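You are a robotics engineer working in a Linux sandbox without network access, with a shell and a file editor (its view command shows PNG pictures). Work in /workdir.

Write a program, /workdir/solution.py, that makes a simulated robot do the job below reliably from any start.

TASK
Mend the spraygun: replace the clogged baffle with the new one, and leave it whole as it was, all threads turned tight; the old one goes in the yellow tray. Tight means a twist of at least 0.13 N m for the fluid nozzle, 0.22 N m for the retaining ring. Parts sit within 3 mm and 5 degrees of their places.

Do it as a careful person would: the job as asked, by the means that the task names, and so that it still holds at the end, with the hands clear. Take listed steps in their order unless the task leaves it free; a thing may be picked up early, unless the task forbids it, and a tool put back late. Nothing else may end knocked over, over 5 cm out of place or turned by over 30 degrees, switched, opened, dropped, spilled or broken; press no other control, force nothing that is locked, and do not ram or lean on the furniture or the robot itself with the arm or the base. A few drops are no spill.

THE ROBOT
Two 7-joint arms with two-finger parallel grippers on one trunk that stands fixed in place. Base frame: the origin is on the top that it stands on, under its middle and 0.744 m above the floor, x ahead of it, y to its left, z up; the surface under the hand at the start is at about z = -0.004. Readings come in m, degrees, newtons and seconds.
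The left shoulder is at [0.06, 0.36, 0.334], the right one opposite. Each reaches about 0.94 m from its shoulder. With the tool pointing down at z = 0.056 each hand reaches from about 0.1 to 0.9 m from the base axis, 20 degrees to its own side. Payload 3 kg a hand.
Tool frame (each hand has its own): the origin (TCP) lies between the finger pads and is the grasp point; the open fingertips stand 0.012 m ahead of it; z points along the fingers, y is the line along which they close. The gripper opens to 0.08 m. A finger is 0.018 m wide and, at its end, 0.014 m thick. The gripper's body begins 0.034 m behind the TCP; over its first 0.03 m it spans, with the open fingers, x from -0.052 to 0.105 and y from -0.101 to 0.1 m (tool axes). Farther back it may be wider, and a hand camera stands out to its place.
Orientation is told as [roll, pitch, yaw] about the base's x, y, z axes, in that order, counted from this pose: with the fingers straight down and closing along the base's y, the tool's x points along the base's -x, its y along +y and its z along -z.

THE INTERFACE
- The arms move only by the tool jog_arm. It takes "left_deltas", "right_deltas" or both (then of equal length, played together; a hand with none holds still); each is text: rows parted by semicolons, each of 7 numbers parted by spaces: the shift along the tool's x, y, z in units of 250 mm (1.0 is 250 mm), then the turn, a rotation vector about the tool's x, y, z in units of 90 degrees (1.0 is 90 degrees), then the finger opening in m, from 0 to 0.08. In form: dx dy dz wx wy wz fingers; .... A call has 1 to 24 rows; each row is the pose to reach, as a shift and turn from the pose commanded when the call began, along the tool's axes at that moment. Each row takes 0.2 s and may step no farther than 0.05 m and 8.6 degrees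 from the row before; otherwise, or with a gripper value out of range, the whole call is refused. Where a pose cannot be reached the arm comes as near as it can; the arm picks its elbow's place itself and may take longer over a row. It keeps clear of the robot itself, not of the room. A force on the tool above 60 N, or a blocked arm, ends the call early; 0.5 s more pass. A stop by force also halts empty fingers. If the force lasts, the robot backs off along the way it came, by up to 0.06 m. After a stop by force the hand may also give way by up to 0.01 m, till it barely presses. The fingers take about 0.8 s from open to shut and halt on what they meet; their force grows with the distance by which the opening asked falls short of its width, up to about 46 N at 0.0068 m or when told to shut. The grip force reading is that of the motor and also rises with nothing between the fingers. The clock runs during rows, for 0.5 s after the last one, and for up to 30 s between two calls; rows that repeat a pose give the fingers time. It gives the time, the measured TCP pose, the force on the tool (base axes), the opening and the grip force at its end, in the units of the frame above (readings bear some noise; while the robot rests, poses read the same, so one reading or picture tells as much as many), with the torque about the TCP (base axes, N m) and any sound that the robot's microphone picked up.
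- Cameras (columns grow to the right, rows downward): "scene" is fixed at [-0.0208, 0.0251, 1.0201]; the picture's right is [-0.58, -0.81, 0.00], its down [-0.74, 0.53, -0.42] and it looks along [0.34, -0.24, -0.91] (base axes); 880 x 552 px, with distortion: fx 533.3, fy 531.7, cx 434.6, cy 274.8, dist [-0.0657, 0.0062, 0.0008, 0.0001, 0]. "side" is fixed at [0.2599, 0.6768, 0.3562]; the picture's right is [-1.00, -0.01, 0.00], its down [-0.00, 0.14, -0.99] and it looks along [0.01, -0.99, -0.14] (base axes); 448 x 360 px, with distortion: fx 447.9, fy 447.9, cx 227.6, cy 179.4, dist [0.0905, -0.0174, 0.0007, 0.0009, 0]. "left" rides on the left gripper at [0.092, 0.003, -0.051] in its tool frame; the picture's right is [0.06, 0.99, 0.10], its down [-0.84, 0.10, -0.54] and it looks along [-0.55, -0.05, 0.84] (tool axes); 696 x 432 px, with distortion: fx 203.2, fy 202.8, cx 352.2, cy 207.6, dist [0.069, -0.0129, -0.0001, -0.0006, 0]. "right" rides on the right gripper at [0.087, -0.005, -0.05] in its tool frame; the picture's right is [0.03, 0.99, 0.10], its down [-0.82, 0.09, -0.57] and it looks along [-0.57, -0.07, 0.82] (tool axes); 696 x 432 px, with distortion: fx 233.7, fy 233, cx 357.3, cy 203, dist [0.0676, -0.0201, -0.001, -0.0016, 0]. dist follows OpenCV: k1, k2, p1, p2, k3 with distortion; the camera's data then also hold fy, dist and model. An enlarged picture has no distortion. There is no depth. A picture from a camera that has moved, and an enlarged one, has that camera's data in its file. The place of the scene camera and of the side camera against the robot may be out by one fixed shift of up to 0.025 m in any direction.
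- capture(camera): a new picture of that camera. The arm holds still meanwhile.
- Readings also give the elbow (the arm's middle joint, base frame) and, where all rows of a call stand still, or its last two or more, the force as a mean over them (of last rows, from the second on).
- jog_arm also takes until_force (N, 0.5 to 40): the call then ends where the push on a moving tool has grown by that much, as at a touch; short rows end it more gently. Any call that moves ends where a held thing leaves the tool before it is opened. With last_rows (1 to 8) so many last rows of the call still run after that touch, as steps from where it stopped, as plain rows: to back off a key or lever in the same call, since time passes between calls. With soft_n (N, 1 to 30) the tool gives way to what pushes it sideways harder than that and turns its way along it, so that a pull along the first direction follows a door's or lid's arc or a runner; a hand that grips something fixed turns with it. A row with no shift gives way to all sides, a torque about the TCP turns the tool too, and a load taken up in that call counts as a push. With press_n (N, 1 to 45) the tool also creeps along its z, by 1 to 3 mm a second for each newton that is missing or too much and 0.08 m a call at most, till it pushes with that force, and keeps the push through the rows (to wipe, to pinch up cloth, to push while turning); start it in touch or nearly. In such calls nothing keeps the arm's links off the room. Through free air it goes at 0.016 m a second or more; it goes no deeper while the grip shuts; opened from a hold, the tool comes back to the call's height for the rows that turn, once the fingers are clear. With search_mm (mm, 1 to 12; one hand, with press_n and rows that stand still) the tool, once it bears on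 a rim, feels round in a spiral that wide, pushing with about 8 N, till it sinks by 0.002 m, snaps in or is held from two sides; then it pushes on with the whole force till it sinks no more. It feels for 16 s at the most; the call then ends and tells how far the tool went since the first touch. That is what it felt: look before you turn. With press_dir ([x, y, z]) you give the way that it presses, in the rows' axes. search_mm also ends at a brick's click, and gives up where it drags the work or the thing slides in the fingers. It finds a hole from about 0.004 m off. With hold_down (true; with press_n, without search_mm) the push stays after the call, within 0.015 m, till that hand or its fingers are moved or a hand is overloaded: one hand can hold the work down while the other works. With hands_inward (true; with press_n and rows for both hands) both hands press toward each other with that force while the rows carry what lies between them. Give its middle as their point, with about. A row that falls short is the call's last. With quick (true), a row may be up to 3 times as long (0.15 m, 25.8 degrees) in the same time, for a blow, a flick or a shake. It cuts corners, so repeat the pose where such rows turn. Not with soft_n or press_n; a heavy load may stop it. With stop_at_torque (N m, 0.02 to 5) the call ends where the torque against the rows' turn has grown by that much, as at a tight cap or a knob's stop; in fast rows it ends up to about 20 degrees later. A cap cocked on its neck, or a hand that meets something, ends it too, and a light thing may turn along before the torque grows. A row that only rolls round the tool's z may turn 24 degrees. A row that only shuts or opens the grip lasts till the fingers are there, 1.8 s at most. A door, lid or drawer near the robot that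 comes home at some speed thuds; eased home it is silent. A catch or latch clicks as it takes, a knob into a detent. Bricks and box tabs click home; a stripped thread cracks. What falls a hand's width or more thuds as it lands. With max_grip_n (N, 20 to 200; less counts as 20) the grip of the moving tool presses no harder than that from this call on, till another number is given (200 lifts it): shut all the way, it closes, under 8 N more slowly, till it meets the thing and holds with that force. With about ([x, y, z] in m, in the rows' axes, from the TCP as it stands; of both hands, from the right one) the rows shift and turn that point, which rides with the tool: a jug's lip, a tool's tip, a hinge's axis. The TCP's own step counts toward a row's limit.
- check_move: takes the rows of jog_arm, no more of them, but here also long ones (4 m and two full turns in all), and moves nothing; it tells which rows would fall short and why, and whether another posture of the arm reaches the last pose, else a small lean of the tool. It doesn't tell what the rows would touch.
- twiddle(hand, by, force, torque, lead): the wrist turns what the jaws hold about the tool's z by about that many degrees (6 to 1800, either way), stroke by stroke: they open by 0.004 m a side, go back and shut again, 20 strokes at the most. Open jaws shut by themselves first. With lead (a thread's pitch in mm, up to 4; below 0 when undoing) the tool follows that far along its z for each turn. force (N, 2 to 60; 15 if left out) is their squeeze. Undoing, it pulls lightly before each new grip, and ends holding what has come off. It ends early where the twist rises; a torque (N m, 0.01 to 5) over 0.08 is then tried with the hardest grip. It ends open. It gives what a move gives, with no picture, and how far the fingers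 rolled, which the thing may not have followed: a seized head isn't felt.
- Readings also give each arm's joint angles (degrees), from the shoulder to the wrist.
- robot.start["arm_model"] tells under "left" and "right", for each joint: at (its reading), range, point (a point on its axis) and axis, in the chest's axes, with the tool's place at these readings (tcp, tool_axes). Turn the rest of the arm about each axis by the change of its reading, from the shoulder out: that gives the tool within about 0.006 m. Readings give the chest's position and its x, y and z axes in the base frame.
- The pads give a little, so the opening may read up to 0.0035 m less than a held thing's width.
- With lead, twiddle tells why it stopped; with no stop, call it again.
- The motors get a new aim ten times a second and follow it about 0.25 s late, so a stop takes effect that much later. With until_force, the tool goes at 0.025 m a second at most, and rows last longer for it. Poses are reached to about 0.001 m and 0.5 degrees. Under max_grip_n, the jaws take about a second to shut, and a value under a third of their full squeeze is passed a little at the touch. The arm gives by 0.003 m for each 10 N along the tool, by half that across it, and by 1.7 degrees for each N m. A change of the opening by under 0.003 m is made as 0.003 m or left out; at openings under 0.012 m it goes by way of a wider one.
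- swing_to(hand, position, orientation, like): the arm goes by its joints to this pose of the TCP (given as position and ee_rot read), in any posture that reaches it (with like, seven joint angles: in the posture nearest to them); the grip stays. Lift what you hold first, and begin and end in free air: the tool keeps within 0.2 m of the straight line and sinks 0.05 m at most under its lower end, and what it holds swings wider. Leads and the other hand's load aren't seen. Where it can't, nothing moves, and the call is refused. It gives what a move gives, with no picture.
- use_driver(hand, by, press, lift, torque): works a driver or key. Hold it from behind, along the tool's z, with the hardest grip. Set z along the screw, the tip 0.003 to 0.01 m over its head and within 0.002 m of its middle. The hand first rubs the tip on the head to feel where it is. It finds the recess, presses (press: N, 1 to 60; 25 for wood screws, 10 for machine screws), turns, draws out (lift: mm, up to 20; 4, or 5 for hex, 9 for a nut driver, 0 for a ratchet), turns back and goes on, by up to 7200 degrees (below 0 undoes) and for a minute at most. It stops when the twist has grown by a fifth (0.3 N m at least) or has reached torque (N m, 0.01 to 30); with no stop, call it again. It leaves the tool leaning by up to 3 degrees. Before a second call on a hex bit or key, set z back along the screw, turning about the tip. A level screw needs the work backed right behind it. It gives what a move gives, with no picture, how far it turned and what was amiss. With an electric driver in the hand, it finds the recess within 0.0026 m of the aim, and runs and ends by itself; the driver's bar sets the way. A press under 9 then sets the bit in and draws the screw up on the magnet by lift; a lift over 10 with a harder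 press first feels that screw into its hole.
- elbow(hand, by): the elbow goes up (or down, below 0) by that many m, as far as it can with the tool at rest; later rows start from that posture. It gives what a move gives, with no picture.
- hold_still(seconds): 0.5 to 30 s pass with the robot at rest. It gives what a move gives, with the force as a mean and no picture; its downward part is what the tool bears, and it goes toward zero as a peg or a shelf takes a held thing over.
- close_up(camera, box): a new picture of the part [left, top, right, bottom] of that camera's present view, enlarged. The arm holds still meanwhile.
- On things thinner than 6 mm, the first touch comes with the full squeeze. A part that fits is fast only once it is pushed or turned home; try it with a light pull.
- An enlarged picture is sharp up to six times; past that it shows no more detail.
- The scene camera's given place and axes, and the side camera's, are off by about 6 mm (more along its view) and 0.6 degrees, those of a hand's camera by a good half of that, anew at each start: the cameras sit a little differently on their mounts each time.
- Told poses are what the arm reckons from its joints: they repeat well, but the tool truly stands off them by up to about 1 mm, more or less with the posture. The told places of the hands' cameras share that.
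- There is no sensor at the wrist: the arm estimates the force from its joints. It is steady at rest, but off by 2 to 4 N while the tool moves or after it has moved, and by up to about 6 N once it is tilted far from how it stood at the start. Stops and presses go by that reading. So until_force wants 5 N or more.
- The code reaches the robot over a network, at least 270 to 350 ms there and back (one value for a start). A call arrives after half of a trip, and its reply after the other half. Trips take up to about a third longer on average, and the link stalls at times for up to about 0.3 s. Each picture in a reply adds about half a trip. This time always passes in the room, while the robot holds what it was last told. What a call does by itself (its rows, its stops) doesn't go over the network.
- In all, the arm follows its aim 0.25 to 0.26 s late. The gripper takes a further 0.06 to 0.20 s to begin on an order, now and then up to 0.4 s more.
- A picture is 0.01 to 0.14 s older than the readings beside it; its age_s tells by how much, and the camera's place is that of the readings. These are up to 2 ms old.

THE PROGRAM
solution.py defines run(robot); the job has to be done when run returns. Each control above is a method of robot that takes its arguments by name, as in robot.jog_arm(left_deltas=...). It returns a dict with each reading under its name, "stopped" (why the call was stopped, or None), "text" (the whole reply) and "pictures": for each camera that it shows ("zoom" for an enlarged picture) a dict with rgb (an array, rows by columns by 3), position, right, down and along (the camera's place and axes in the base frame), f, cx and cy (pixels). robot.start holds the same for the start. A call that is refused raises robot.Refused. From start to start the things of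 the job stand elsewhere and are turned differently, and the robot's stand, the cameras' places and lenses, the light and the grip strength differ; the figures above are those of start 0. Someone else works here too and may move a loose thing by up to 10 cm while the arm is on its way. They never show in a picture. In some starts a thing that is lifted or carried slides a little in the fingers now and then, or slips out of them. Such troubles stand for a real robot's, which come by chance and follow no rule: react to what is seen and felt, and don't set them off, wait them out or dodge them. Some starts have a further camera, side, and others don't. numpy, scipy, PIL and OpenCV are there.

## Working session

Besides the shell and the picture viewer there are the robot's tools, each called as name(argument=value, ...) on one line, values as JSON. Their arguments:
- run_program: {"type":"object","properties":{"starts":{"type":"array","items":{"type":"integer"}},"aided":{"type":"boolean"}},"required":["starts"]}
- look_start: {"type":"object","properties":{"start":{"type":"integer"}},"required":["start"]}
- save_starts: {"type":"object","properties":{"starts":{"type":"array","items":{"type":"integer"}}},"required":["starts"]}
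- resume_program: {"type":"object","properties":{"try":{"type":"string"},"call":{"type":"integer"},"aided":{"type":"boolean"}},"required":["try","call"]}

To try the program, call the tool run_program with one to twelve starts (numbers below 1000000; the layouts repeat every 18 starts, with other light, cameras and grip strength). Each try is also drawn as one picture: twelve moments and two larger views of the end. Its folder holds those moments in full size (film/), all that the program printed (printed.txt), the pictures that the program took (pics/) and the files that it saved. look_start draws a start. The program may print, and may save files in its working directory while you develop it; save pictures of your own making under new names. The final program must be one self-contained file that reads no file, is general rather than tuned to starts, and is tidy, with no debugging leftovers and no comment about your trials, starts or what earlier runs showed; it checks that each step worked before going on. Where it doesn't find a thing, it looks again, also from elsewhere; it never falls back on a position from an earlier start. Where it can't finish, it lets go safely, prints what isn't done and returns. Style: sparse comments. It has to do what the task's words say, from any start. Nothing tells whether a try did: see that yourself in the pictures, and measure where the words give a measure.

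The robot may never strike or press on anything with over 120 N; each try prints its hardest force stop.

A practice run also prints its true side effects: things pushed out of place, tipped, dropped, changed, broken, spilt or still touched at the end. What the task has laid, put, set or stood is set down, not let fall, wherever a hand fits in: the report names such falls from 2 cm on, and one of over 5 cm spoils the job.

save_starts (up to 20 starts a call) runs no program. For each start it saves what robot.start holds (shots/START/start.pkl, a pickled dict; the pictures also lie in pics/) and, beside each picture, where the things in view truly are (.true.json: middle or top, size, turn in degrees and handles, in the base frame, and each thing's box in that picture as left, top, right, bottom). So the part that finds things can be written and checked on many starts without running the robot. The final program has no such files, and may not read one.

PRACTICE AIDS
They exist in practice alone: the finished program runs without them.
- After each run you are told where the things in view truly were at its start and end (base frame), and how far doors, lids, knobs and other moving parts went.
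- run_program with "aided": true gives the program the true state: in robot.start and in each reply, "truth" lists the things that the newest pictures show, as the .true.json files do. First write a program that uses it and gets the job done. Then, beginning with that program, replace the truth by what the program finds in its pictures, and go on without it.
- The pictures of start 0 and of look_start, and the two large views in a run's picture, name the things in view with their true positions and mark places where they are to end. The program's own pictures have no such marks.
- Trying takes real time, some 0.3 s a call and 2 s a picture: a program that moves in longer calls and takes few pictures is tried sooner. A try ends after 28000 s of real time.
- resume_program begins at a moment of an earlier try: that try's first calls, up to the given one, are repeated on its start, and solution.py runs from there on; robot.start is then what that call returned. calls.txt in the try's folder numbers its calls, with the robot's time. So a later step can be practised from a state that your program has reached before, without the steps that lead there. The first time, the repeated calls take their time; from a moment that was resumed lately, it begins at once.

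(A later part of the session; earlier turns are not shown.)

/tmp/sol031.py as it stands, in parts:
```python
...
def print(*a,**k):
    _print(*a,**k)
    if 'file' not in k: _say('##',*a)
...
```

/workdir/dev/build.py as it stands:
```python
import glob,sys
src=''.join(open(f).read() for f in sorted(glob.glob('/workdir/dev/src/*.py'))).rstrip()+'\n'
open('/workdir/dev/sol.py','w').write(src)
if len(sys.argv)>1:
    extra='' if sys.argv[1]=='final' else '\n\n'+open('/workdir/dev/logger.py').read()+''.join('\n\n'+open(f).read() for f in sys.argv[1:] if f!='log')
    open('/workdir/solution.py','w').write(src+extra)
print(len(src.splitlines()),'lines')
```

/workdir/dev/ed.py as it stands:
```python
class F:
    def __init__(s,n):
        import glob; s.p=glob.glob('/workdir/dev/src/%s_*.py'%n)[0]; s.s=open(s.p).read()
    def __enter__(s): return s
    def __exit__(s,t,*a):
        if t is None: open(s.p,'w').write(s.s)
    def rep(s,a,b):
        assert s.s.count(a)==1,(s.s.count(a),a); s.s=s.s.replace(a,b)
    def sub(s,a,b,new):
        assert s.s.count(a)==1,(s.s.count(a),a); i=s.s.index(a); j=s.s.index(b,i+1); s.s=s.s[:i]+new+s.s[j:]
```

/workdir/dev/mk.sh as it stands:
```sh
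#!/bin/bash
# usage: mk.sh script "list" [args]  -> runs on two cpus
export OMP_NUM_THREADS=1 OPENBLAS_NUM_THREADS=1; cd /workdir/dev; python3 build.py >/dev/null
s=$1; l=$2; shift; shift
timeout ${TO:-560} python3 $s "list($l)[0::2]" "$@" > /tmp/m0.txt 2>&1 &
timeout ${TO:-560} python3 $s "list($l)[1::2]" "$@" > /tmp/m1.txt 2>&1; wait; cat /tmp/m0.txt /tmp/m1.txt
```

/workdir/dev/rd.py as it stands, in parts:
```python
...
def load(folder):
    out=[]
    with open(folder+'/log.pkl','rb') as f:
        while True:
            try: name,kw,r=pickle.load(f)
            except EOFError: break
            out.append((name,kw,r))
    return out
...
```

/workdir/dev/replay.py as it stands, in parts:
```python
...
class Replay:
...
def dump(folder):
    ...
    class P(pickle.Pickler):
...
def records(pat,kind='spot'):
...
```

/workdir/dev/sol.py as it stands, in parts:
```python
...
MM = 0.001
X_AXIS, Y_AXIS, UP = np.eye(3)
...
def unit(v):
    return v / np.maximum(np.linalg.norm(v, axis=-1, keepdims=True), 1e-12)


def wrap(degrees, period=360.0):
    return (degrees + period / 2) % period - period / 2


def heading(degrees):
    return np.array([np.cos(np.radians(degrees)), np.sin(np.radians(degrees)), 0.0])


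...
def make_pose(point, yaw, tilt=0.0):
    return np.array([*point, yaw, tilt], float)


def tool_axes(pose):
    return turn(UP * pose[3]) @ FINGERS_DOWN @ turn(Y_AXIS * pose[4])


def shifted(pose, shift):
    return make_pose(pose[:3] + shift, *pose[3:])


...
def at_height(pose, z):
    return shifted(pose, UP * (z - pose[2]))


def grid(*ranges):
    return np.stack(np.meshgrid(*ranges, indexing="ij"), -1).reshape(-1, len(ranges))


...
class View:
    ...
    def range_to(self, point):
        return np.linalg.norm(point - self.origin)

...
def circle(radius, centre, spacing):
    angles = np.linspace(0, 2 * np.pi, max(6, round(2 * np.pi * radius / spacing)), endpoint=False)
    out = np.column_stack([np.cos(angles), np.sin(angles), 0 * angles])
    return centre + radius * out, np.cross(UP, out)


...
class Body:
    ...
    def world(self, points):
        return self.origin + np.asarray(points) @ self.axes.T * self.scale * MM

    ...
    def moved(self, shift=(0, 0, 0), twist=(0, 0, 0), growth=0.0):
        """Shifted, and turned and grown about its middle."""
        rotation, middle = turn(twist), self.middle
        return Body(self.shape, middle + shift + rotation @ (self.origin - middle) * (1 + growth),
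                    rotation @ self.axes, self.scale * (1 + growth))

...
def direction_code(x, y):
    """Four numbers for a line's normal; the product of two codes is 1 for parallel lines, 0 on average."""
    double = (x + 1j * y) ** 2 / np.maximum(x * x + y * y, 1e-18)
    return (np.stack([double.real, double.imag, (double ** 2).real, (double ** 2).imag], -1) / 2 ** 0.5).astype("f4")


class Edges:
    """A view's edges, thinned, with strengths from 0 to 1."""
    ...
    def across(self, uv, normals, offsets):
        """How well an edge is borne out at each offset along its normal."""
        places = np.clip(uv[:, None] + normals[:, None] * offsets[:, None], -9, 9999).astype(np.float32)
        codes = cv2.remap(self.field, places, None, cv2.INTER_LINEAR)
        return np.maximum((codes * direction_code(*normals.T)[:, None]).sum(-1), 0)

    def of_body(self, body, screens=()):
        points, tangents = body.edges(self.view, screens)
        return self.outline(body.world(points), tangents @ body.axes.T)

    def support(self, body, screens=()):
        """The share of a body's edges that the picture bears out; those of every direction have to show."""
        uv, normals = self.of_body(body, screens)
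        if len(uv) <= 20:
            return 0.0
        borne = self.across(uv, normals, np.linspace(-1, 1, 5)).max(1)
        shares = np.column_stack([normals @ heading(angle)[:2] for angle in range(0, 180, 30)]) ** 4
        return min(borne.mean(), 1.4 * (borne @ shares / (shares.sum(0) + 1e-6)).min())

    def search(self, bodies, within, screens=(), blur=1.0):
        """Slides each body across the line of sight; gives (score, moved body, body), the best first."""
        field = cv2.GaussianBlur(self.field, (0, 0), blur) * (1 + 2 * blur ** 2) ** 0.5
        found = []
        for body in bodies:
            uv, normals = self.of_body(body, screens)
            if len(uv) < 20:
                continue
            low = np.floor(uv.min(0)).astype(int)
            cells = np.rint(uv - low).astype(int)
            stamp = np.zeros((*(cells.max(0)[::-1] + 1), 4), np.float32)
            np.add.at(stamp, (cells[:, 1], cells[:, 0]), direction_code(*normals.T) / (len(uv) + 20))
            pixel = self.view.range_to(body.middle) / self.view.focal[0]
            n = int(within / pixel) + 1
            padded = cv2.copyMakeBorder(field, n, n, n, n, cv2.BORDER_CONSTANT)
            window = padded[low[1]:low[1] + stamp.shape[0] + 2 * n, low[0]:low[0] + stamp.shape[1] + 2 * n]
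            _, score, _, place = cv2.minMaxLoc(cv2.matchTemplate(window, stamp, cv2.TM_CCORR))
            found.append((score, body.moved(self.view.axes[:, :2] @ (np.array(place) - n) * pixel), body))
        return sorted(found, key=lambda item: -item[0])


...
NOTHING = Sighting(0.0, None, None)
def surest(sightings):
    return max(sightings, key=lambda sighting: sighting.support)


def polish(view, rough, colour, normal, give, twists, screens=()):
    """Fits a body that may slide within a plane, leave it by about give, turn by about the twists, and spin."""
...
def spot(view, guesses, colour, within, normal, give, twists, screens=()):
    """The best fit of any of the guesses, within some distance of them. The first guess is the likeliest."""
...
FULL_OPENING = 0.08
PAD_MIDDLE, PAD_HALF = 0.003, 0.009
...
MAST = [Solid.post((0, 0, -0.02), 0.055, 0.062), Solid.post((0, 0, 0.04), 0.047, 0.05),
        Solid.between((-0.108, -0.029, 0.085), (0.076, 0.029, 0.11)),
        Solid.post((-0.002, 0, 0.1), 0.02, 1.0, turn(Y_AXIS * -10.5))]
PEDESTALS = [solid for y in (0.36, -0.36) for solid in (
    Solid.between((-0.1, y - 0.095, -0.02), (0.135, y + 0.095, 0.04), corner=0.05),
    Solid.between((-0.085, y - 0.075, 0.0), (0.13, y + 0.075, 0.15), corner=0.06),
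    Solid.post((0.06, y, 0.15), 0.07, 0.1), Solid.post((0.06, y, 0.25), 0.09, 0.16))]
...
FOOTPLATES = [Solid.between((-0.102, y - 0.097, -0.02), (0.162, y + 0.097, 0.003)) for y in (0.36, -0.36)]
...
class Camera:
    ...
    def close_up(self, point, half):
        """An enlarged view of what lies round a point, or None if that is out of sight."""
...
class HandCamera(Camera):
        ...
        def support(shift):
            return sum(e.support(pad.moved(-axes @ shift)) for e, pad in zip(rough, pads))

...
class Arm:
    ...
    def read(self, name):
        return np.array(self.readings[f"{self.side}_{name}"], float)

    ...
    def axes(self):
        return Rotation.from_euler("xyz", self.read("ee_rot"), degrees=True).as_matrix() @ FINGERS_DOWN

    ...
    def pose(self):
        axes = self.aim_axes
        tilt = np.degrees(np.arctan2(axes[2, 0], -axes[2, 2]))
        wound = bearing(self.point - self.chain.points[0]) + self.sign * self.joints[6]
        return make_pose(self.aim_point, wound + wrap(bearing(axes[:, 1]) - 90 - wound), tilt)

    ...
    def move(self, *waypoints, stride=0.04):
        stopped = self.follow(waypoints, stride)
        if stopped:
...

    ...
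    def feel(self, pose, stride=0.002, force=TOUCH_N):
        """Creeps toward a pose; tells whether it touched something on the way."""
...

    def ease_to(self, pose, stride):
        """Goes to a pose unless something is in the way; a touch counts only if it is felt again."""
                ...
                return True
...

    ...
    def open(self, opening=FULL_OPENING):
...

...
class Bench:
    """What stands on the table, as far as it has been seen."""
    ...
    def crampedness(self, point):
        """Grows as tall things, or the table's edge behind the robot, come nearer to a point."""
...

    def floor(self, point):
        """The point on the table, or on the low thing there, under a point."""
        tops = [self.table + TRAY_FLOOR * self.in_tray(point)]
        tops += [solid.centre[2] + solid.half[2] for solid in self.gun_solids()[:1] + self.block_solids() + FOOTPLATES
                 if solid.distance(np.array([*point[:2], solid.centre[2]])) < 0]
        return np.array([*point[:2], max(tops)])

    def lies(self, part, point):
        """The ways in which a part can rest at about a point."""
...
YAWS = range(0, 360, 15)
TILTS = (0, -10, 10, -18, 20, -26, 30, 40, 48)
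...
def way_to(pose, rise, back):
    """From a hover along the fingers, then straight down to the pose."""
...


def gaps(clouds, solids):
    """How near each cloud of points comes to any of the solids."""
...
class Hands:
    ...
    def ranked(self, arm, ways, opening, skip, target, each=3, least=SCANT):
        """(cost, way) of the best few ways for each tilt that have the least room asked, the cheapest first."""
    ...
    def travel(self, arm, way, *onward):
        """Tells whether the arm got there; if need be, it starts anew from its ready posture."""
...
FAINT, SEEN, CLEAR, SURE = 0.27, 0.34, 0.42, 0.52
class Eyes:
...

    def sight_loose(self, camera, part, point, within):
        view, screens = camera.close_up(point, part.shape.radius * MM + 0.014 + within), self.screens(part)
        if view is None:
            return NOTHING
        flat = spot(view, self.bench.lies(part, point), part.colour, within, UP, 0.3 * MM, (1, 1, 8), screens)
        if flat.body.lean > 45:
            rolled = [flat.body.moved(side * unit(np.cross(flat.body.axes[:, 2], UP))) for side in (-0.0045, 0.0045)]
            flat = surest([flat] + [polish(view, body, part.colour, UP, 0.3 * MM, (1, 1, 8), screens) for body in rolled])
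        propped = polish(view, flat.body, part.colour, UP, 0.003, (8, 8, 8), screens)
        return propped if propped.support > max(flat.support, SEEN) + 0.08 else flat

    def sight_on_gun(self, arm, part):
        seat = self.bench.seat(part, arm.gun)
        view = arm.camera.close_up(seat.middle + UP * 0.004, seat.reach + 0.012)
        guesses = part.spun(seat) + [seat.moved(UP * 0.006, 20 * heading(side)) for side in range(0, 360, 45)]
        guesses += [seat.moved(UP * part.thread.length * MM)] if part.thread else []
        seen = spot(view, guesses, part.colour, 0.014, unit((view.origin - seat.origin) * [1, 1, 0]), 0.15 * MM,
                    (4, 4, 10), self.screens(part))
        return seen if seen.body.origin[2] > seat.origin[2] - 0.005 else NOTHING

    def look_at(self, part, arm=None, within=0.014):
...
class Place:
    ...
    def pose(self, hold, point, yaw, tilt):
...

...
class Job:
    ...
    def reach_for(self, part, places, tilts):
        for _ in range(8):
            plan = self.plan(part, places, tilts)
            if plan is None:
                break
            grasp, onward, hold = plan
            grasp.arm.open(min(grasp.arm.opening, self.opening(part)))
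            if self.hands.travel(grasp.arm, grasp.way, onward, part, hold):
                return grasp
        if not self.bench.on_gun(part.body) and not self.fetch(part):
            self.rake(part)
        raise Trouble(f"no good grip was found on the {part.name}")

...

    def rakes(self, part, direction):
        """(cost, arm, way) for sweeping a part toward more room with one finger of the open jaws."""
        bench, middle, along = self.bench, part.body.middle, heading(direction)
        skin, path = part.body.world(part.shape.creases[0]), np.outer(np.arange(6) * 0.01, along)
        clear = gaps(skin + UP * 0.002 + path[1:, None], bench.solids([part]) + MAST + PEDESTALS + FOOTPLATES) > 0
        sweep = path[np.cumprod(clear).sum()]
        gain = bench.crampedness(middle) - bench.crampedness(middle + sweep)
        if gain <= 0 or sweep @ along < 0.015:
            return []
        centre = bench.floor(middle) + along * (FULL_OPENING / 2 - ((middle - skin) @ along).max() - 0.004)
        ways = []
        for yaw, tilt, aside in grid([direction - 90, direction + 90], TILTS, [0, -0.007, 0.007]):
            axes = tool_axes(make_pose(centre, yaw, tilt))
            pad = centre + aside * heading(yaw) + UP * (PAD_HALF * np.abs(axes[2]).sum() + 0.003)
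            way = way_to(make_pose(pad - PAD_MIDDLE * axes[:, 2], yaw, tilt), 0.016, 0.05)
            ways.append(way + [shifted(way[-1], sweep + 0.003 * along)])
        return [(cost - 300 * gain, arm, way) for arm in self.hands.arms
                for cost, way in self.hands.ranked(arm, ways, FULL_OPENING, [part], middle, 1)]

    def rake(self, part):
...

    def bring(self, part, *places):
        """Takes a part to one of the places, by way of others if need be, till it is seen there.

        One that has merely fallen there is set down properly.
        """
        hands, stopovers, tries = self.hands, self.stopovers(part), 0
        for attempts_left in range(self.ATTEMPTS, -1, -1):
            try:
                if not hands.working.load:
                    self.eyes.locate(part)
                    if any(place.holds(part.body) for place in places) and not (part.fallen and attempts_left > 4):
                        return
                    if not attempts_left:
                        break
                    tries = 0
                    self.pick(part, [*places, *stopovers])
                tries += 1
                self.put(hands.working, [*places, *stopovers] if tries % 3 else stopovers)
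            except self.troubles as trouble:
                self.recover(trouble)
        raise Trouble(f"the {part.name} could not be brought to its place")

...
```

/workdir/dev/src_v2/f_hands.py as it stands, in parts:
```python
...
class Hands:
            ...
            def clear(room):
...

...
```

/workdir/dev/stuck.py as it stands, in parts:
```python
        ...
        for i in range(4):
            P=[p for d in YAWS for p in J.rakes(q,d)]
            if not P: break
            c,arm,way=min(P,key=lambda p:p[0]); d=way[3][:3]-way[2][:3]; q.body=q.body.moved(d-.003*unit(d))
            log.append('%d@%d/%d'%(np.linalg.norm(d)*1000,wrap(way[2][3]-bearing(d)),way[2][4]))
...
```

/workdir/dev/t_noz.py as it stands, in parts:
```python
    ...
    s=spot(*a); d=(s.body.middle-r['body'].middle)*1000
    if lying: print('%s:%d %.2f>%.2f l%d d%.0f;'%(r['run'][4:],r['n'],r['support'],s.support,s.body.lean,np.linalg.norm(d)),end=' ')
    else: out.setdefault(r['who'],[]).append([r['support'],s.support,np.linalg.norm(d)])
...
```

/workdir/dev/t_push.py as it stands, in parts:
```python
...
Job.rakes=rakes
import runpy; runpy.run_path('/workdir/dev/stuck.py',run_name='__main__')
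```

```bash
cd /workdir/dev && python3 - <<'E'
from ed import F
with F('g') as f:
    f.sub("    def rakes(self, part, direction):","    def bring(self",'''    def drags(self, part):
        """(cost, arm, way) for dragging a part toward more room under one fingertip of the open jaws."""
        body, hands, presses, drags = part.body, self.hands, [], []
        top = np.array([*body.middle[:2], body.world(part.shape.creases[0])[:, 2].max()])
        rim = 0.9 * part.shape.radius * body.scale * MM * (abs(wrap(body.lean, 180)) < 15)
        for yaw, tilt, side, off_middle in grid(YAWS, TILTS, [-1, 1], list({0, rim})):
            fingertip = (-PAD_HALF * np.sign(tilt), side * (FULL_OPENING / 2 + 0.007 + off_middle), PAD_MIDDLE + PAD_HALF)
            point = top - tool_axes(make_pose(top, yaw, tilt)) @ fingertip
            presses.append(way_to(make_pose(point, yaw, tilt), 0.008, 0.05))
        sweeps = self.bench.ways_out(part)
        for arm in hands.arms:
            ways = [way + [shifted(way[-1], sweep / 2), shifted(way[-1], sweep)]
                    for _, way in hands.ranked(arm, presses, FULL_OPENING, [part], top) for sweep in sweeps]
            drags += [(cost + 300 * self.bench.crampedness(body.middle + way[4][:3] - way[2][:3]), arm, way)
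                      for cost, way in hands.ranked(arm, ways, FULL_OPENING, [part], top, len(sweeps))]
        return sorted(drags, key=lambda drag: drag[0])

    def drag(self, part):
        for _, arm, way in self.drags(part)[:8]:
            arm.open()
            if self.hands.travel(arm, way):
                if arm.ease_to(way[1], 0.005):
                    arm.feel(shifted(way[2], -UP * 0.005), 0.0015)
                    start = arm.pose
                    arm.feel(at_height(way[4], start[2]), 0.003, 20)
                    part.body = part.body.moved(arm.pose[:3] - start[:3])
                    arm.move(at_height(arm.pose, way[1][2]), way[1], way[0], stride=0.01)
                return

''')
    f.rep("self.rake(part)","self.drag(part)")
with F('e') as f:
    f.rep('''    def floor(self, point):''','''    def ways_out(self, part):
        """The shifts along the table that nothing blocks, and that leave a part less cramped."""
        skin, middle = part.body.world(part.shape.creases[0]) + UP * 0.002, part.body.middle
        solids, shifts = self.solids([part]) + MAST + PEDESTALS + FOOTPLATES, []
        for direction in range(0, 360, 15):
            path = np.outer(np.arange(7) * 0.01, heading(direction))
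            free = np.cumprod(gaps(skin + path[1:, None], solids) > 0).sum()
            if free > 1 and self.crampedness(middle + path[free]) < self.crampedness(middle):
                shifts.append(path[free])
        return shifts

    def floor(self, point):''')
s=open('stuck.py').read()
s=s.replace("P=[p for d in YAWS for p in J.rakes(q,d)]","P=J.drags(q)").replace("d=way[3][:3]-way[2][:3]; q.body=q.body.moved(d-.003*unit(d))","d=way[4][:3]-way[2][:3]; q.body=q.body.moved(d)")
open('stuck.py','w').write(s)
E
sed -n '/def drag(self/,/def bring/p' src/g_job.py | tail -5; grep -n "def tool_axes" -A6 src/a_geometry.py; python3 build.py; python3 -c "
from sol import *
for t in (-20,20): print(t,[(x,round((tool_axes(make_pose(UP,0,t))@[x,0,.012])[2],4)) for x in (-.009,.009)])"
./mk.sh stuck.py "$(cat stuck.txt)" rake | sort -n | cut -c1-130
```

```text
                    part.body = part.body.moved(arm.pose[:3] - start[:3])
                    arm.move(at_height(arm.pose, way[1][2]), way[1], way[0], stride=0.01)
                return

    def bring(self, part, *places):
58:def tool_axes(pose):
59-    return turn(UP * pose[3]) @ FINGERS_DOWN @ turn(Y_AXIS * pose[4])
60-
61-
62-def shifted(pose, shift):
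63-    return make_pose(pose[:3] + shift, *pose[3:])
64-
2275 lines
-20 [(-0.009, np.float64(-0.0082)), (0.009, np.float64(-0.0144))]
20 [(-0.009, np.float64(-0.0144)), (0.009, np.float64(-0.0082))]
-4 STUCK nozzle 95 [  98. -281.] [-180.  -35.] {'ped': -14} 1s
-3 ok 59@-90/10 6s
-2 ok 60@30/20 4s
-1 ok 20@-165/-26 4s
freed 16
freed 16
23 STUCK baffle 0 [295. -35.] [-46.   1.] {'gun': 23, 'easel': 82} 2s
24 ok 60@-104/30 3s
38 ok 60@75/40 4s
81 STUCK baffle 0 [ 78. -19.] [ 110. -117.] {'mast': 25, 'tray': 89} 2s
87 ok 60@-90/-26 3s
99 ok 60@-90/0 3s
105 ok 59@-104/0 4s
153 STUCK baffle 0 [93. -6.] [  97. -103.] {'gun': 80, 'mast': 38} 2s
186 STUCK baffle 0 [139. -55.] [-4. 30.] {'gun': 25} 3s
189 ok 60@105/40 5s
204 ok 60@-14/48 3s
207 ok 60@-90/0 3s
231 ok 60@-75/-26 6s
239 STUCK baffle 0 [319. -69.] [-11.  22.] {'gun': 18, 'easel': 62} 2s
240 ok 59@-29/48 3s
261 ok 60@-90/20 5s
1088 ok 60@-89/20 4s
1091 ok 60@60/30 60@74/10 11s
1095 STUCK g ring 0 [131. -13.] [ 21. -34.] {'gun': 25, 'mast': 77} 19@-90/20 11s
1099 ok 60@29/20 4s
1106 ok 60@-90/10 2s
1107 ok 60@-105/40 5s
1124 ok 60@-90/10 1s
1126 ok 60@-105/-26 1s
1138 STUCK baffle 0 [170. -71.] [-20. -10.] {'gun': 16} 2s
1145 STUCK baffle 0 [ 360. -173.] [-7. 17.] {'gun': 17} 2s
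1158 STUCK baffle 0 [57. 37.] [108.  32.] {'gun': 22, 'mast': 13} 3s
1163 ok 60@120/10 4s
1165 ok 59@0/30 4s
1171 STUCK nozzle 133 [ 59. -39.] [ 26. -88.] {'gun': 81, 'mast': 16} 1s
1178 ok 60@135/10 2s
1192 STUCK g ring 180 [139. -67.] [-42. -30.] {'gun': 26} 2s
1199 ok 60@45/30 59@45/20 11s
1203 STUCK g ring 0 [100.   3.] [  5. -61.] {'gun': 55, 'mast': 45} 3s
1208 ok 59@15/40 2s
1219 STUCK ir cap 95 [ 57. -69.] [ -1. -69.] {'gun': 64, 'mast': 34} 2s
1221 STUCK ir cap 135 [134. -26.] [ 33. -33.] {'gun': 23, 'mast': 82} 1s
1226 ok 59@45/30 2s
1230 STUCK nozzle 95 [124. -26.] [25. 23.] {'gun': 14, 'mast': 72} 1s
1237 STUCK nozzle 95 [ 148. -123.] [ 88. -38.] {'gun': 16} 1s
1238 ok 60@-30/40 5s
1254 STUCK baffle 0 [ 83. -89.] [ 14. -78.] {'gun': 71, 'mast': 67, 'tray': 19} 3s
1255 STUCK baffle 0 [ 61. -50.] [-11. -56.] {'gun': 52, 'mast': 24} 3s
1261 STUCK baffle 0 [67. 56.] [-37. -27.] {'gun': 26, 'mast': 33} 3s
1264 ok 60@75/-10 2s
1268 STUCK baffle 90 [305. -42.] [-48.  12.] {'gun': 24, 'easel': 53} 1s
1273 STUCK baffle 0 [115.   8.] [-20.  15.] {'gun': 17, 'mast': 61} 3s
1279 ok 59@135/10 3s
1282 ok 60@-45/20 2s
1284 ok 59@60/48 2s
1286 STUCK nozzle 95 [ 356. -119.] [22. 59.] {'gun': 53, 'easel': 13} 1s
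1289 STUCK nozzle 95 [ 388. -225.] [-55.  -7.] {'gun': 32} 1s
```

```bash
cd /workdir/dev && python3 looks.py && cat > t_feat.py <<'E'
import sys; sys.path.insert(0,'/workdir/dev')
import sol,pickle,types,collections; from sol import *
np.set_printoptions(precision=2,suppress=True,linewidth=200)
L=pickle.load(open('/workdir/data/looks.bin','rb'))
def dirmin(b,n,k=1.4):
    sh=np.column_stack([n@heading(a)[:2] for a in range(0,180,30)])**4
    return min(b.mean(),k*(b@sh/(sh.sum(0)+1e-6)).min())
def along(e,uv,n,steps,offs):
    t=n[:,::-1]*[1,-1]; c=0
    for s in steps:
        places=(uv[:,None]+t[:,None]*s+n[:,None]*offs[:,None]).astype(np.float32)
        c=c+(cv2.remap(e.field,places,None,cv2.INTER_LINEAR)*direction_code(*n.T)[:,None]).sum(-1)
    return np.maximum(c/len(steps),0).max(1)
for r in L:
    uv,n=r['uv'],r['nrm']; F=r['F']={}; k=r['sup']/max(r['raw'],1e-6)*(1 if r['run'][:3]=='040' else min(1,2*r['shown'])); k=min(k,1)
    for c in (.01,.003,.025):
        e=Edges(types.SimpleNamespace(rgb=r['rgb']),c); o=np.linspace(-1,1,5)
        b=e.across(uv,n,o).max(1)
        F['base%g'%c]=k*dirmin(b,n)
        if c==.01:
            F['along3']=k*dirmin(along(e,uv,n,(-3,0,3),o),n); F['along5']=k*dirmin(along(e,uv,n,(-5,-2.5,0,2.5,5),o),n)
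            bg=(e.across(uv,n,o+5).max(1)+e.across(uv,n,o-5).max(1))/2
            F['peak']=k*dirmin(b-bg,n); F['sq']=k*dirmin(b*b,n)
            d=uv-uv.mean(0); rr=np.linalg.norm(d,axis=1)
            halves=[d@heading(a)[:2]>0 for a in range(0,360,30)]+[rr<np.median(rr),rr>np.median(rr)]
            F['halves']=k*min(dirmin(b,n),1.3*min(b[h].mean() for h in halves))
            th=[(lambda x:x>np.percentile(x,75))(d@heading(a)[:2]) for a in range(0,360,30)]+[rr<np.percentile(rr,25),rr>np.percentile(rr,75)]
            F['quart']=k*min(dirmin(b,n),1.7*min(b[h].mean() for h in th))
print(collections.Counter((r['part'][-6:],r['label'],r['rng']<.3) for r in L))
for part in ('nozzle','baffle'):
  for nearby in (True,False):
    S=[r for r in L if r['part'][-6:]==part and (r['rng']<.3)==nearby]; print(part,nearby)
    print('  buried true',np.sort([r['buried'] for r in S if r['label']=='true'])[-5:],'false',np.sort([r['buried'] for r in S if r['label']=='false' and r['sup']>.3])[::-1][:30])
    for f in L[0]['F']:
        T=np.array([r['F'][f] for r in S if r['label']=='true']); N=np.array([r['F'][f] for r in S if r['label']=='false' and r['buried']<.08])
        if len(T) and len(N) and (part=='nozzle' or nearby): print('  %-9s'%f,'true',np.percentile(T,[0,3,10,50]),'false',np.percentile(N,[50,90,97,100]),'auc %.4f'%(T[:,None]>N).mean())
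pickle.dump(L,open('/tmp/L.pkl','wb'))
E
python3 t_feat.py
```

```text
1192
Counter({('nozzle', 'false', np.False_): 249, ('baffle', 'true', np.True_): 204, ('nozzle', 'true', np.True_): 164, ('g ring', 'false', np.False_): 128, ('ir cap', 'true', np.True_): 114, ('g ring', 'true', np.True_): 95, ('nozzle', 'false', np.True_): 54, ('nozzle', 'near', np.True_): 43, ('baffle', 'true', np.False_): 42, ('nozzle', 'near', np.False_): 39, ('nozzle', 'true', np.False_): 19, ('baffle', 'false', np.False_): 16, ('g ring', 'true', np.False_): 5, ('baffle', 'false', np.True_): 5, ('g ring', 'false', np.True_): 4, ('baffle', 'near', np.True_): 3, ('ir cap', 'false', np.False_): 3, ('ir cap', 'true', np.False_): 3, ('g ring', 'near', np.True_): 1, ('ir cap', 'false', np.True_): 1})
nozzle True
  buried true [0.23 0.23 0.23 0.23 0.23] false [0.3  0.28 0.27 0.27 0.26 0.26 0.21 0.21 0.2  0.19 0.17 0.   0.  ]
  base0.01  true [0.26 0.32 0.38 0.49] false [0.25 0.3  0.32 0.33] auc 0.9958
  along3    true [0.23 0.29 0.34 0.45] false [0.21 0.26 0.29 0.31] auc 0.9953
  along5    true [0.22 0.27 0.32 0.42] false [0.21 0.25 0.27 0.3 ] auc 0.9951
  peak      true [0.01 0.09 0.17 0.3 ] false [0.08 0.17 0.17 0.18] auc 0.9571
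  sq        true [0.15 0.19 0.23 0.34] false [0.16 0.2  0.21 0.22] auc 0.9850
  halves    true [0.26 0.3  0.36 0.49] false [0.17 0.21 0.24 0.29] auc 0.9991
  quart     true [0.18 0.24 0.29 0.49] false [0.13 0.23 0.26 0.27] auc 0.9923
  base0.003 true [0.28 0.36 0.4  0.51] false [0.28 0.32 0.33 0.34] auc 0.9974
  base0.025 true [0.23 0.27 0.31 0.45] false [0.2  0.26 0.29 0.31] auc 0.9894
nozzle False
  buried true [0.  0.  0.  0.  0.1] false [0.31 0.25 0.24 0.21 0.2  0.19 0.14 0.13 0.02 0.01 0.01 0.   0.   0.   0.   0.   0.   0.   0.   0.   0.   0.   0.   0.   0.   0.   0.   0.   0.   0.  ]
  base0.01  true [0.24 0.25 0.28 0.37] false [0.26 0.32 0.35 0.4 ] auc 0.9075
  along3    true [0.2  0.21 0.24 0.31] false [0.22 0.28 0.3  0.36] auc 0.8800
  along5    true [0.18 0.18 0.21 0.29] false [0.2  0.25 0.29 0.33] auc 0.8558
  peak      true [0.03 0.04 0.11 0.19] false [0.08 0.18 0.2  0.28] auc 0.8454
  sq        true [0.13 0.13 0.14 0.22] false [0.16 0.21 0.24 0.25] auc 0.8182
  halves    true [0.24 0.25 0.28 0.37] false [0.21 0.28 0.33 0.4 ] auc 0.9510
  quart     true [0.24 0.24 0.25 0.35] false [0.15 0.23 0.31 0.4 ] auc 0.9755
  base0.003 true [0.26 0.26 0.29 0.37] false [0.28 0.34 0.37 0.4 ] auc 0.8828
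  base0.025 true [0.2  0.23 0.27 0.35] false [0.22 0.29 0.32 0.38] auc 0.9204
baffle True
  buried true [0.   0.   0.   0.18 0.19] false [0. 0. 0. 0.]
  base0.01  true [0.24 0.37 0.58 0.72] false [0.69 0.72 0.74 0.74] auc 0.6873
  along3    true [0.22 0.31 0.48 0.56] false [0.54 0.57 0.58 0.59] auc 0.7245
  along5    true [0.21 0.28 0.44 0.52] false [0.5  0.53 0.55 0.55] auc 0.7039
  peak      true [0.08 0.12 0.44 0.6 ] false [0.56 0.62 0.63 0.63] auc 0.6902
  sq        true [0.19 0.24 0.42 0.55] false [0.52 0.55 0.56 0.57] auc 0.7039
  halves    true [0.24 0.34 0.58 0.72] false [0.69 0.72 0.74 0.74] auc 0.6961
  quart     true [0.24 0.37 0.58 0.72] false [0.69 0.72 0.74 0.74] auc 0.6971
  base0.003 true [0.24 0.38 0.59 0.72] false [0.69 0.72 0.74 0.74] auc 0.6902
  base0.025 true [0.22 0.34 0.56 0.69] false [0.68 0.71 0.73 0.73] auc 0.6696
baffle False
  buried true [0.   0.   0.   0.   0.19] false [0.34 0.29 0.02 0.   0.   0.   0.   0.   0.   0.  ]
```

```bash
cd /workdir/dev && cat > /tmp/t21.py <<'E'
import sys; sys.path.insert(0,'/workdir/dev')
import sol,pickle,types; from sol import *
np.set_printoptions(precision=2,suppress=True,linewidth=200)
L=pickle.load(open('/tmp/L.pkl','rb'))
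print([(r['run'],r['n'],r['part'][:3],round(float(r['sup']),2)) for r in L if r['label']=='false' and r['sup']>.42])
def measure(e,uv,n,k1,k2,radial):
    b=e.across(uv,n,np.linspace(-1,1,5)).max(1); H=np.array([heading(a)[:2] for a in range(0,360,30)]).T
    d=uv-uv.mean(0); rr=np.linalg.norm(d,axis=1); sh=(n@H)**4; hv=(d@H>0)
    if radial: hv=np.column_stack([hv,rr<np.percentile(rr,radial)])
    return min(b.mean(),k1*(b@sh/(sh.sum(0)+1e-6)).min(),k2*(b@hv/hv.sum(0)).min())
V=[(c,k2,rad) for c in (.01,.005) for k2,rad in ((1.4,0),(1.4,50),(1.4,33),(1.25,50))]
for r in L:
    k=min(1,r['sup']/max(r['raw'],1e-6)*(1 if r['run'][:3]=='040' else min(1,2*r['shown'])))
    E={c:Edges(types.SimpleNamespace(rgb=r['rgb']),c) for c in (.01,.005)}
    r['G']={v:k*measure(E[v[0]],r['uv'],r['nrm'],1.4,*v[1:]) for v in V}; r['G']['old']=r['F']['base0.01']
for v in ['old']+V:
    g=lambda lab,near,noz=True,bur=None:np.array([r['G'][v] for r in L if ('nozzle' in r['part'])==noz and r['label']==lab and (r['rng']<.3)==near and (bur is None or (r['buried']>.08)==bur) and (lab!='false' or r['sup']<.5)])
    print(v,'T',np.percentile(g('true',True),[0,3,10,50]),'F',np.percentile(g('false',True,bur=False),[90,100]),'Fbur',np.percentile(g('false',True,bur=True),[50,100]),'near',np.percentile(g('near',True),[50,90]),'farT',np.percentile(g('true',False),[10,50]),'farF',np.percentile(g('false',False),[90,97]),'oT',np.percentile(g('true',True,False),[1,5,50]),'oF',g('false',True,False).max().round(2))
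low=sorted([r for r in L if r['label']=='true' and r['rng']<.3],key=lambda r:r['G'][(.005,1.4,50)])[:18]
ims=[]
for r in low:
    im=cv2.resize(r['rgb'][...,::-1],(216,216),interpolation=cv2.INTER_CUBIC); k=216/len(r['rgb'])
    for p in (r['uv']+.5)*k-.5: cv2.circle(im,(int(p[0]*16),int(p[1]*16)),6,(0,255,0),-1,cv2.LINE_AA,4)
    cv2.putText(im,'%s:%d %.2f'%(r['run'],r['n'],r['G'][(.005,1.4,50)]),(3,12),0,.45,(255,0,255),1); ims.append(im)
cv2.imwrite('/tmp/a.png',np.vstack([np.hstack(ims[i:i+6]) for i in (0,6,12)]))
E
python3 /tmp/t21.py
```

```text
[('030_5', 66, 'new', 0.57), ('031_12', 263, 'flu', 0.48), ('031_12', 355, 'flu', 0.48), ('031_12', 379, 'flu', 0.53), ('031_17', 186, 'clo', 0.74), ('031_17', 187, 'clo', 0.7), ('040_169', 244, 'new', 0.71), ('040_169', 249, 'new', 0.75)]
old T [0.26 0.32 0.38 0.49] F [0.3  0.33] Fbur [0.25 0.39] near [0.26 0.34] farT [0.28 0.37] farF [0.32 0.35] oT [0.37 0.52 0.68] oF 0.38
(0.01, 1.4, 0) T [0.26 0.32 0.38 0.49] F [0.27 0.33] Fbur [0.23 0.35] near [0.26 0.34] farT [0.28 0.37] farF [0.3  0.34] oT [0.37 0.52 0.68] oF 0.28
(0.01, 1.4, 50) T [0.26 0.32 0.38 0.49] F [0.23 0.29] Fbur [0.21 0.35] near [0.26 0.34] farT [0.28 0.37] farF [0.3  0.33] oT [0.35 0.51 0.68] oF 0.28
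(0.01, 1.4, 33) T [0.26 0.32 0.38 0.49] F [0.22 0.29] Fbur [0.2  0.31] near [0.26 0.34] farT [0.28 0.37] farF [0.29 0.32] oT [0.36 0.5  0.68] oF 0.28
(0.01, 1.25, 50) T [0.26 0.29 0.35 0.49] F [0.21 0.29] Fbur [0.18 0.31] near [0.25 0.31] farT [0.27 0.37] farF [0.28 0.32] oT [0.32 0.5  0.68] oF 0.25
(0.005, 1.4, 0) T [0.28 0.34 0.39 0.51] F [0.3  0.34] Fbur [0.25 0.37] near [0.28 0.35] farT [0.29 0.37] farF [0.31 0.35] oT [0.38 0.52 0.68] oF 0.32
(0.005, 1.4, 50) T [0.28 0.34 0.39 0.51] F [0.25 0.31] Fbur [0.24 0.37] near [0.28 0.35] farT [0.29 0.37] farF [0.31 0.35] oT [0.36 0.52 0.68] oF 0.32
(0.005, 1.4, 33) T [0.28 0.34 0.39 0.51] F [0.25 0.31] Fbur [0.24 0.34] near [0.28 0.35] farT [0.29 0.37] farF [0.3  0.34] oT [0.37 0.5  0.68] oF 0.32
(0.005, 1.25, 50) T [0.28 0.32 0.37 0.51] F [0.24 0.31] Fbur [0.22 0.33] near [0.27 0.33] farT [0.27 0.37] farF [0.29 0.34] oT [0.33 0.51 0.68] oF 0.29
```

View /tmp/a.png

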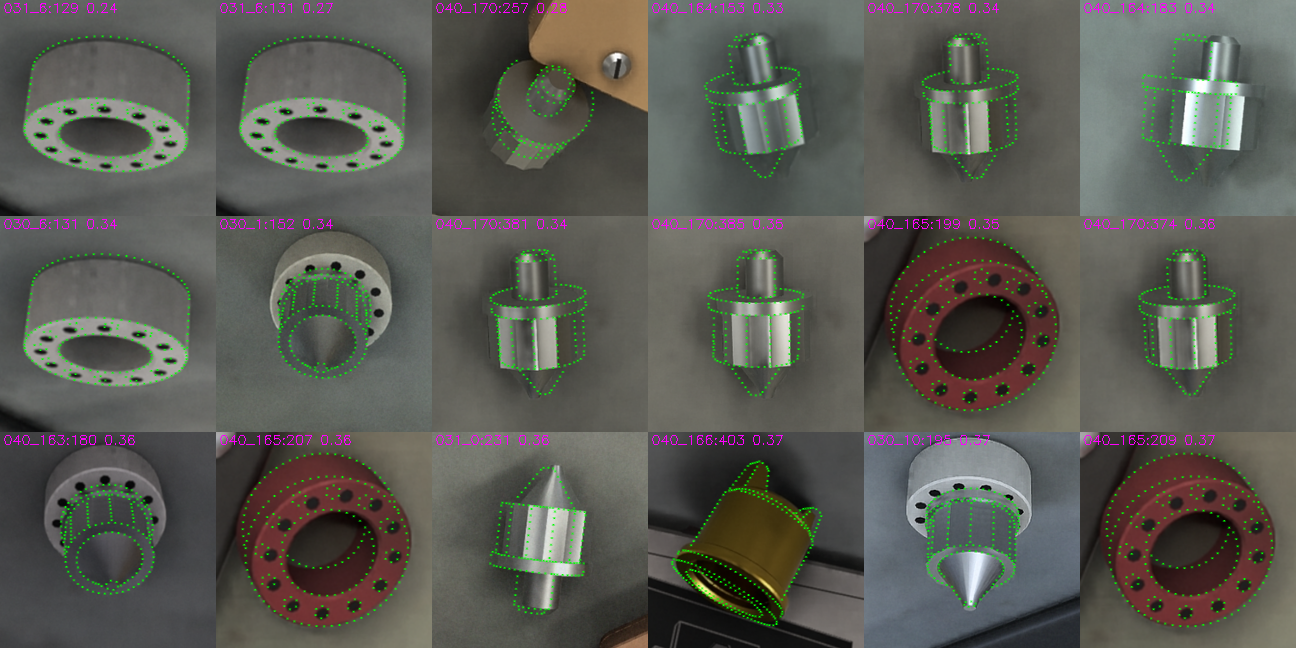

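```bash
cd /workdir/dev && python3 - <<'E'
from ed import F
with F('c') as f:
    f.sub("    def support(self, body, screens=()):","    def search(self",'''    def support(self, body, screens=()):
        """The share of a body's edges that the picture bears out.

        Those of every direction have to show, and those on every side and in the middle.
        """
        uv, normals = self.of_body(body, screens)
        if len(uv) <= 20:
            return 0.0
        borne = self.across(uv, normals, np.linspace(-1, 1, 5)).max(1)
        compass, offsets = np.array([heading(angle)[:2] for angle in range(0, 360, 30)]).T, uv - uv.mean(0)
        radii = np.linalg.norm(offsets, axis=1)
        groups = np.column_stack([(normals @ compass) ** 4, offsets @ compass > 0, radii < np.percentile(radii, 33)])
        return min(borne.mean(), 1.4 * (borne @ groups / (groups.sum(0) + 1e-6)).min())

''')
with F('g') as f:
    f.sub("    def sight_loose(self","    def sight_on_gun",'''    def sight_loose(self, camera, part, point, within):
        """A part may lie flat, or propped up by something."""
        view, screens = camera.close_up(point, part.shape.radius * MM + 0.014 + within), self.screens(part)
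        if view is None:
            return NOTHING

        def best_of(bodies, give, twists):
            return surest([polish(view, body, part.colour, UP, give, twists, screens) for body in bodies])

        flat = spot(view, self.bench.lies(part, point), part.colour, within, UP, 0.3 * MM, (1, 1, 8), screens)
        axis, tips = flat.body.axes[:, 2], [0]
        if flat.body.lean > 45:
            rolled = [flat.body.moved(side * unit(np.cross(axis, UP))) for side in (-0.0045, 0.0045)]
            flat = surest([flat, best_of(rolled, 0.3 * MM, (1, 1, 8))])
            tips = range(-60, 61, 20) if FAINT - 0.1 < flat.support < CLEAR else tips
        hinge = unit(np.cross(axis, flat.body.middle - view.origin))
        propped = best_of([flat.body.moved(twist=hinge * tip) for tip in tips], 0.003, (8, 8, 8))
        return propped if propped.support > max(flat.support, SEEN) + 0.08 else flat

''')
E
cat > t_loose.py <<'E'
import sys; sys.path.insert(0,'/workdir/dev'); pats=eval(sys.argv[1]); sys.argv=sys.argv[:1]
import sol,types,pickle; from sol import *
from replay import records
out=[]; pol=sol.polish; best=[]
def polish2(*a):
    s=pol(*a)
    if a[5][0]==8: best.append(s)
    return s
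sol.polish=polish2
for pat in pats:
  for r in records(pat):
    if r['who']!='sight_loose':
        if pat[:3]=='039' or pat[-3:] in('164','167','170','166'):
            s=spot(*r['args']); out.append(('other',r['run'],r['n'],r['who'],r['part'],r['support'],s.support,np.linalg.norm(s.body.middle-r['body'].middle)))
        continue
    t=r['truth'].get({'new baffle':'baffle'}.get(r['part'],r['part'])); view,guesses,col,within=r['args'][:4]
    if view.range_to(r['body'].middle)>.3 and r['part']!='nozzle rest' or r['support']>.55: continue
    B=Bench(); P={p.name:p for p in B.parts+[B.block]}[r['part']]; B.lies=lambda *a:guesses
    E=Eyes.__new__(Eyes); E.bench=B; E.screens=lambda p:r['args'][7]; best.clear()
    s=E.sight_loose(types.SimpleNamespace(close_up=lambda *a:view),P,guesses[0].middle,within); p=surest(best)
    def err(b):
        if not t: return (0,0)
        dl=abs(b.lean-t.get('tilt',b.lean)); return np.linalg.norm(b.middle-t['centre'])*1000,min(dl,180-dl) if 'baffle' in P.name else dl
    out.append(('loose',r['run'],r['n'],P.name,r['support'],*err(r['body']),s.support,*err(s.body),p.support,*err(p.body)))
pickle.dump(out,open('/tmp/loose_%s.pkl'%pats[0][-3:],'wb'))
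E
rm -f /tmp/loose_*; TO=2000 ./mk.sh t_loose.py "['040_start%d'%n for n in (163,172,170,166,164,167,169,165)]+['039_start%d'%n for n in (160,151,150,154)]"
```

```text
(no output)
```

```bash
cd /workdir/dev && cat > /tmp/t22.py <<'E'
import pickle,glob,numpy as np,collections
np.set_printoptions(precision=2,suppress=True,linewidth=200)
R=sum([pickle.load(open(f,'rb')) for f in glob.glob('/tmp/loose_*')],[])
D=collections.defaultdict(list)
for r in R:
    if r[0]=='other': D[r[3],r[4]].append(r[5:])
for k,v in D.items():
    v=np.array(v); print(k,len(v),'old',np.percentile(v[:,0],[0,10,50]),'new',np.percentile(v[:,1],[0,10,50]),'drop',np.sort(v[:,0]-v[:,1])[-3:],'moved',(v[:,2]>.0005).sum())
L=[r for r in R if r[0]=='loose']
print('rest',[(round(float(r[4]),2),round(float(r[7]),2)) for r in L if 'rest' in r[3]])
L=[r for r in L if 'rest' not in r[3]]
good=lambda d,l:d<8 and l<15
for name,i in (('old',4),('new',7)):
    print(name,'accepted good',sum(r[i]>.34 and good(r[i+1],r[i+2]) for r in L),'accepted wrong',sum(r[i]>.34 and not good(r[i+1],r[i+2]) and r[i+1]<35 for r in L),'accepted false',sum(r[i]>.34 and r[i+1]>35 for r in L),'rejected, part near',sum(r[i]<=.34 and min(r[5],r[8])<25 for r in L))
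print('propped false max',np.sort([r[10] for r in L if r[11]>35])[-5:])
for r in L:
    if min(r[5],r[8])<25 and not (r[7]>.34 and good(r[8],r[9])): print(r[1],r[2],r[3][-6:],'%.2f %d %d | %.2f %d %d | %.2f %d %d'%r[4:])
E
python3 /tmp/t22.py
```

```text
('sight_head', None) 69 old [0.53 0.58 0.61] new [0.53 0.58 0.61] drop [0. 0. 0.] moved 0
('align_scene', None) 16 old [0.44 0.55 0.58] new [0.44 0.55 0.58] drop [0. 0. 0.] moved 0
('sight_on_gun', 'retaining ring') 40 old [0.58 0.61 0.63] new [0.58 0.61 0.63] drop [0. 0. 0.] moved 0
('sight_in_hand', 'retaining ring') 38 old [0.51 0.56 0.59] new [0.51 0.56 0.59] drop [0. 0. 0.] moved 0
('sight_on_gun', 'air cap') 43 old [0.1  0.65 0.68] new [0.09 0.65 0.68] drop [0.   0.   0.01] moved 0
('sight_in_hand', 'air cap') 41 old [0.53 0.6  0.65] new [0.53 0.6  0.64] drop [0.01 0.01 0.02] moved 0
('sight_on_gun', 'fluid nozzle') 42 old [0.42 0.46 0.51] new [0.42 0.46 0.51] drop [0. 0. 0.] moved 0
('sight_in_hand', 'fluid nozzle') 51 old [0.44 0.46 0.5 ] new [0.44 0.46 0.5 ] drop [0.03 0.05 0.05] moved 1
('sight_on_gun', 'clogged baffle') 16 old [0.65 0.69 0.71] new [0.65 0.69 0.71] drop [0. 0. 0.] moved 0
('sight_in_hand', 'clogged baffle') 16 old [0.51 0.58 0.62] new [0.51 0.57 0.62] drop [0.   0.   0.03] moved 0
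('sight_in_hand', 'new baffle') 26 old [0.35 0.45 0.59] new [0.35 0.43 0.58] drop [0.03 0.04 0.13] moved 2
('sight_on_gun', 'new baffle') 8 old [0.69 0.69 0.73] new [0.69 0.69 0.73] drop [0. 0. 0.] moved 0
rest [(0.49, 0.35), (0.39, 0.11), (0.28, 0.23), (0.46, 0.32), (0.35, 0.12), (0.25, 0.24), (0.33, 0.18)]
old accepted good 57 accepted wrong 9 accepted false 8 rejected, part near 37
new accepted good 50 accepted wrong 16 accepted false 0 rejected, part near 37
propped false max [0.29 0.3  0.32 0.32 0.33]
040_163 180 nozzle 0.34 1 0 | 0.34 1 0 | 0.34 1 0
040_163 228 nozzle 0.35 9 18 | 0.35 9 18 | 0.42 7 2
040_163 232 nozzle 0.23 9 17 | 0.24 10 17 | 0.25 8 12
040_163 234 nozzle 0.26 9 17 | 0.26 9 17 | 0.40 9 8
040_163 289 nozzle 0.34 16 17 | 0.47 13 10 | 0.47 13 10
040_163 301 nozzle 0.31 7 20 | 0.31 7 20 | 0.37 8 6
040_163 340 nozzle 0.34 17 20 | 0.39 14 19 | 0.46 14 7
040_163 345 nozzle 0.21 9 21 | 0.23 8 21 | 0.22 10 21
040_163 346 nozzle 0.17 8 58 | 0.17 8 58 | 0.16 8 62
040_163 368 nozzle 0.26 9 20 | 0.26 9 20 | 0.35 10 8
040_163 369 nozzle 0.23 9 20 | 0.42 9 8 | 0.42 9 8
040_163 370 nozzle 0.20 8 20 | 0.20 8 20 | 0.34 5 6
040_163 414 nozzle 0.26 18 73 | 0.25 19 73 | 0.26 18 66
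040_163 432 nozzle 0.24 9 20 | 0.24 9 20 | 0.42 4 2
040_163 455 nozzle 0.26 9 20 | 0.26 9 20 | 0.33 10 9
040_163 461 nozzle 0.22 8 20 | 0.22 8 20 | 0.36 10 9
040_163 481 nozzle 0.27 20 73 | 0.27 20 73 | 0.30 17 67
040_163 543 nozzle 0.24 13 21 | 0.19 9 20 | 0.38 5 2
040_163 544 nozzle 0.26 9 20 | 0.26 9 20 | 0.36 7 3
040_163 545 nozzle 0.25 9 20 | 0.25 9 20 | 0.36 9 9
040_170 227 nozzle 0.25 4 26 | 0.24 4 26 | 0.24 7 13
040_170 257 nozzle 0.26 1 11 | 0.26 1 11 | 0.41 1 0
040_170 289 nozzle 0.34 20 11 | 0.30 20 11 | 0.27 20 9
040_170 374 nozzle 0.33 0 0 | 0.32 0 0 | 0.42 1 0
040_170 378 nozzle 0.33 2 1 | 0.32 1 1 | 0.34 2 0
040_170 381 nozzle 0.32 2 1 | 0.32 2 1 | 0.32 2 2
040_164 153 nozzle 0.31 2 0 | 0.31 2 0 | 0.31 3 0
039_160 225 nozzle 0.24 16 1 | 0.23 16 1 | 0.26 16 3
040_172 221 nozzle 0.34 12 1 | 0.34 12 1 | 0.33 12 1
040_172 245 nozzle 0.33 12 1 | 0.29 12 1 | 0.30 11 1
040_172 426 nozzle 0.32 12 1 | 0.30 12 1 | 0.36 9 1
040_172 513 nozzle 0.32 12 1 | 0.29 12 1 | 0.33 11 1
040_172 537 nozzle 0.35 12 1 | 0.35 12 1 | 0.37 12 3
040_172 541 nozzle 0.32 13 1 | 0.30 13 1 | 0.30 11 1
040_172 542 nozzle 0.34 13 1 | 0.34 13 1 | 0.35 11 1
040_172 543 nozzle 0.34 13 1 | 0.34 13 1 | 0.32 11 1
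040_172 544 nozzle 0.33 13 1 | 0.31 13 1 | 0.30 12 2
040_172 545 nozzle 0.31 13 1 | 0.30 13 1 | 0.32 10 1
040_172 546 nozzle 0.33 13 1 | 0.28 13 1 | 0.30 11 1
040_172 547 nozzle 0.34 13 1 | 0.33 13 1 | 0.33 12 2
040_172 548 nozzle 0.34 13 1 | 0.31 13 1 | 0.32 11 1
040_166 159 nozzle 0.42 10 1 | 0.37 10 1 | 0.40 10 3
040_166 163 nozzle 0.42 10 1 | 0.39 10 1 | 0.41 12 4
040_167 375 ir cap 0.39 1 1 | 0.33 1 1 | 0.36 2 6
040_165 197 baffle 0.39 3 14 | 0.71 1 26 | 0.71 1 26
040_165 199 baffle 0.37 3 14 | 0.73 1 26 | 0.73 1 26
040_165 201 baffle 0.37 3 15 | 0.72 1 26 | 0.72 1 26
040_165 203 baffle 0.37 3 14 | 0.72 1 26 | 0.72 1 26
040_165 205 baffle 0.37 3 14 | 0.72 1 26 | 0.72 1 26
040_165 206 baffle 0.37 3 14 | 0.72 1 26 | 0.72 1 26
040_165 207 baffle 0.37 3 14 | 0.72 1 26 | 0.72 1 26
040_165 208 baffle 0.37 3 14 | 0.71 1 26 | 0.71 1 26
040_165 209 baffle 0.37 3 14 | 0.71 1 26 | 0.71 1 26
```

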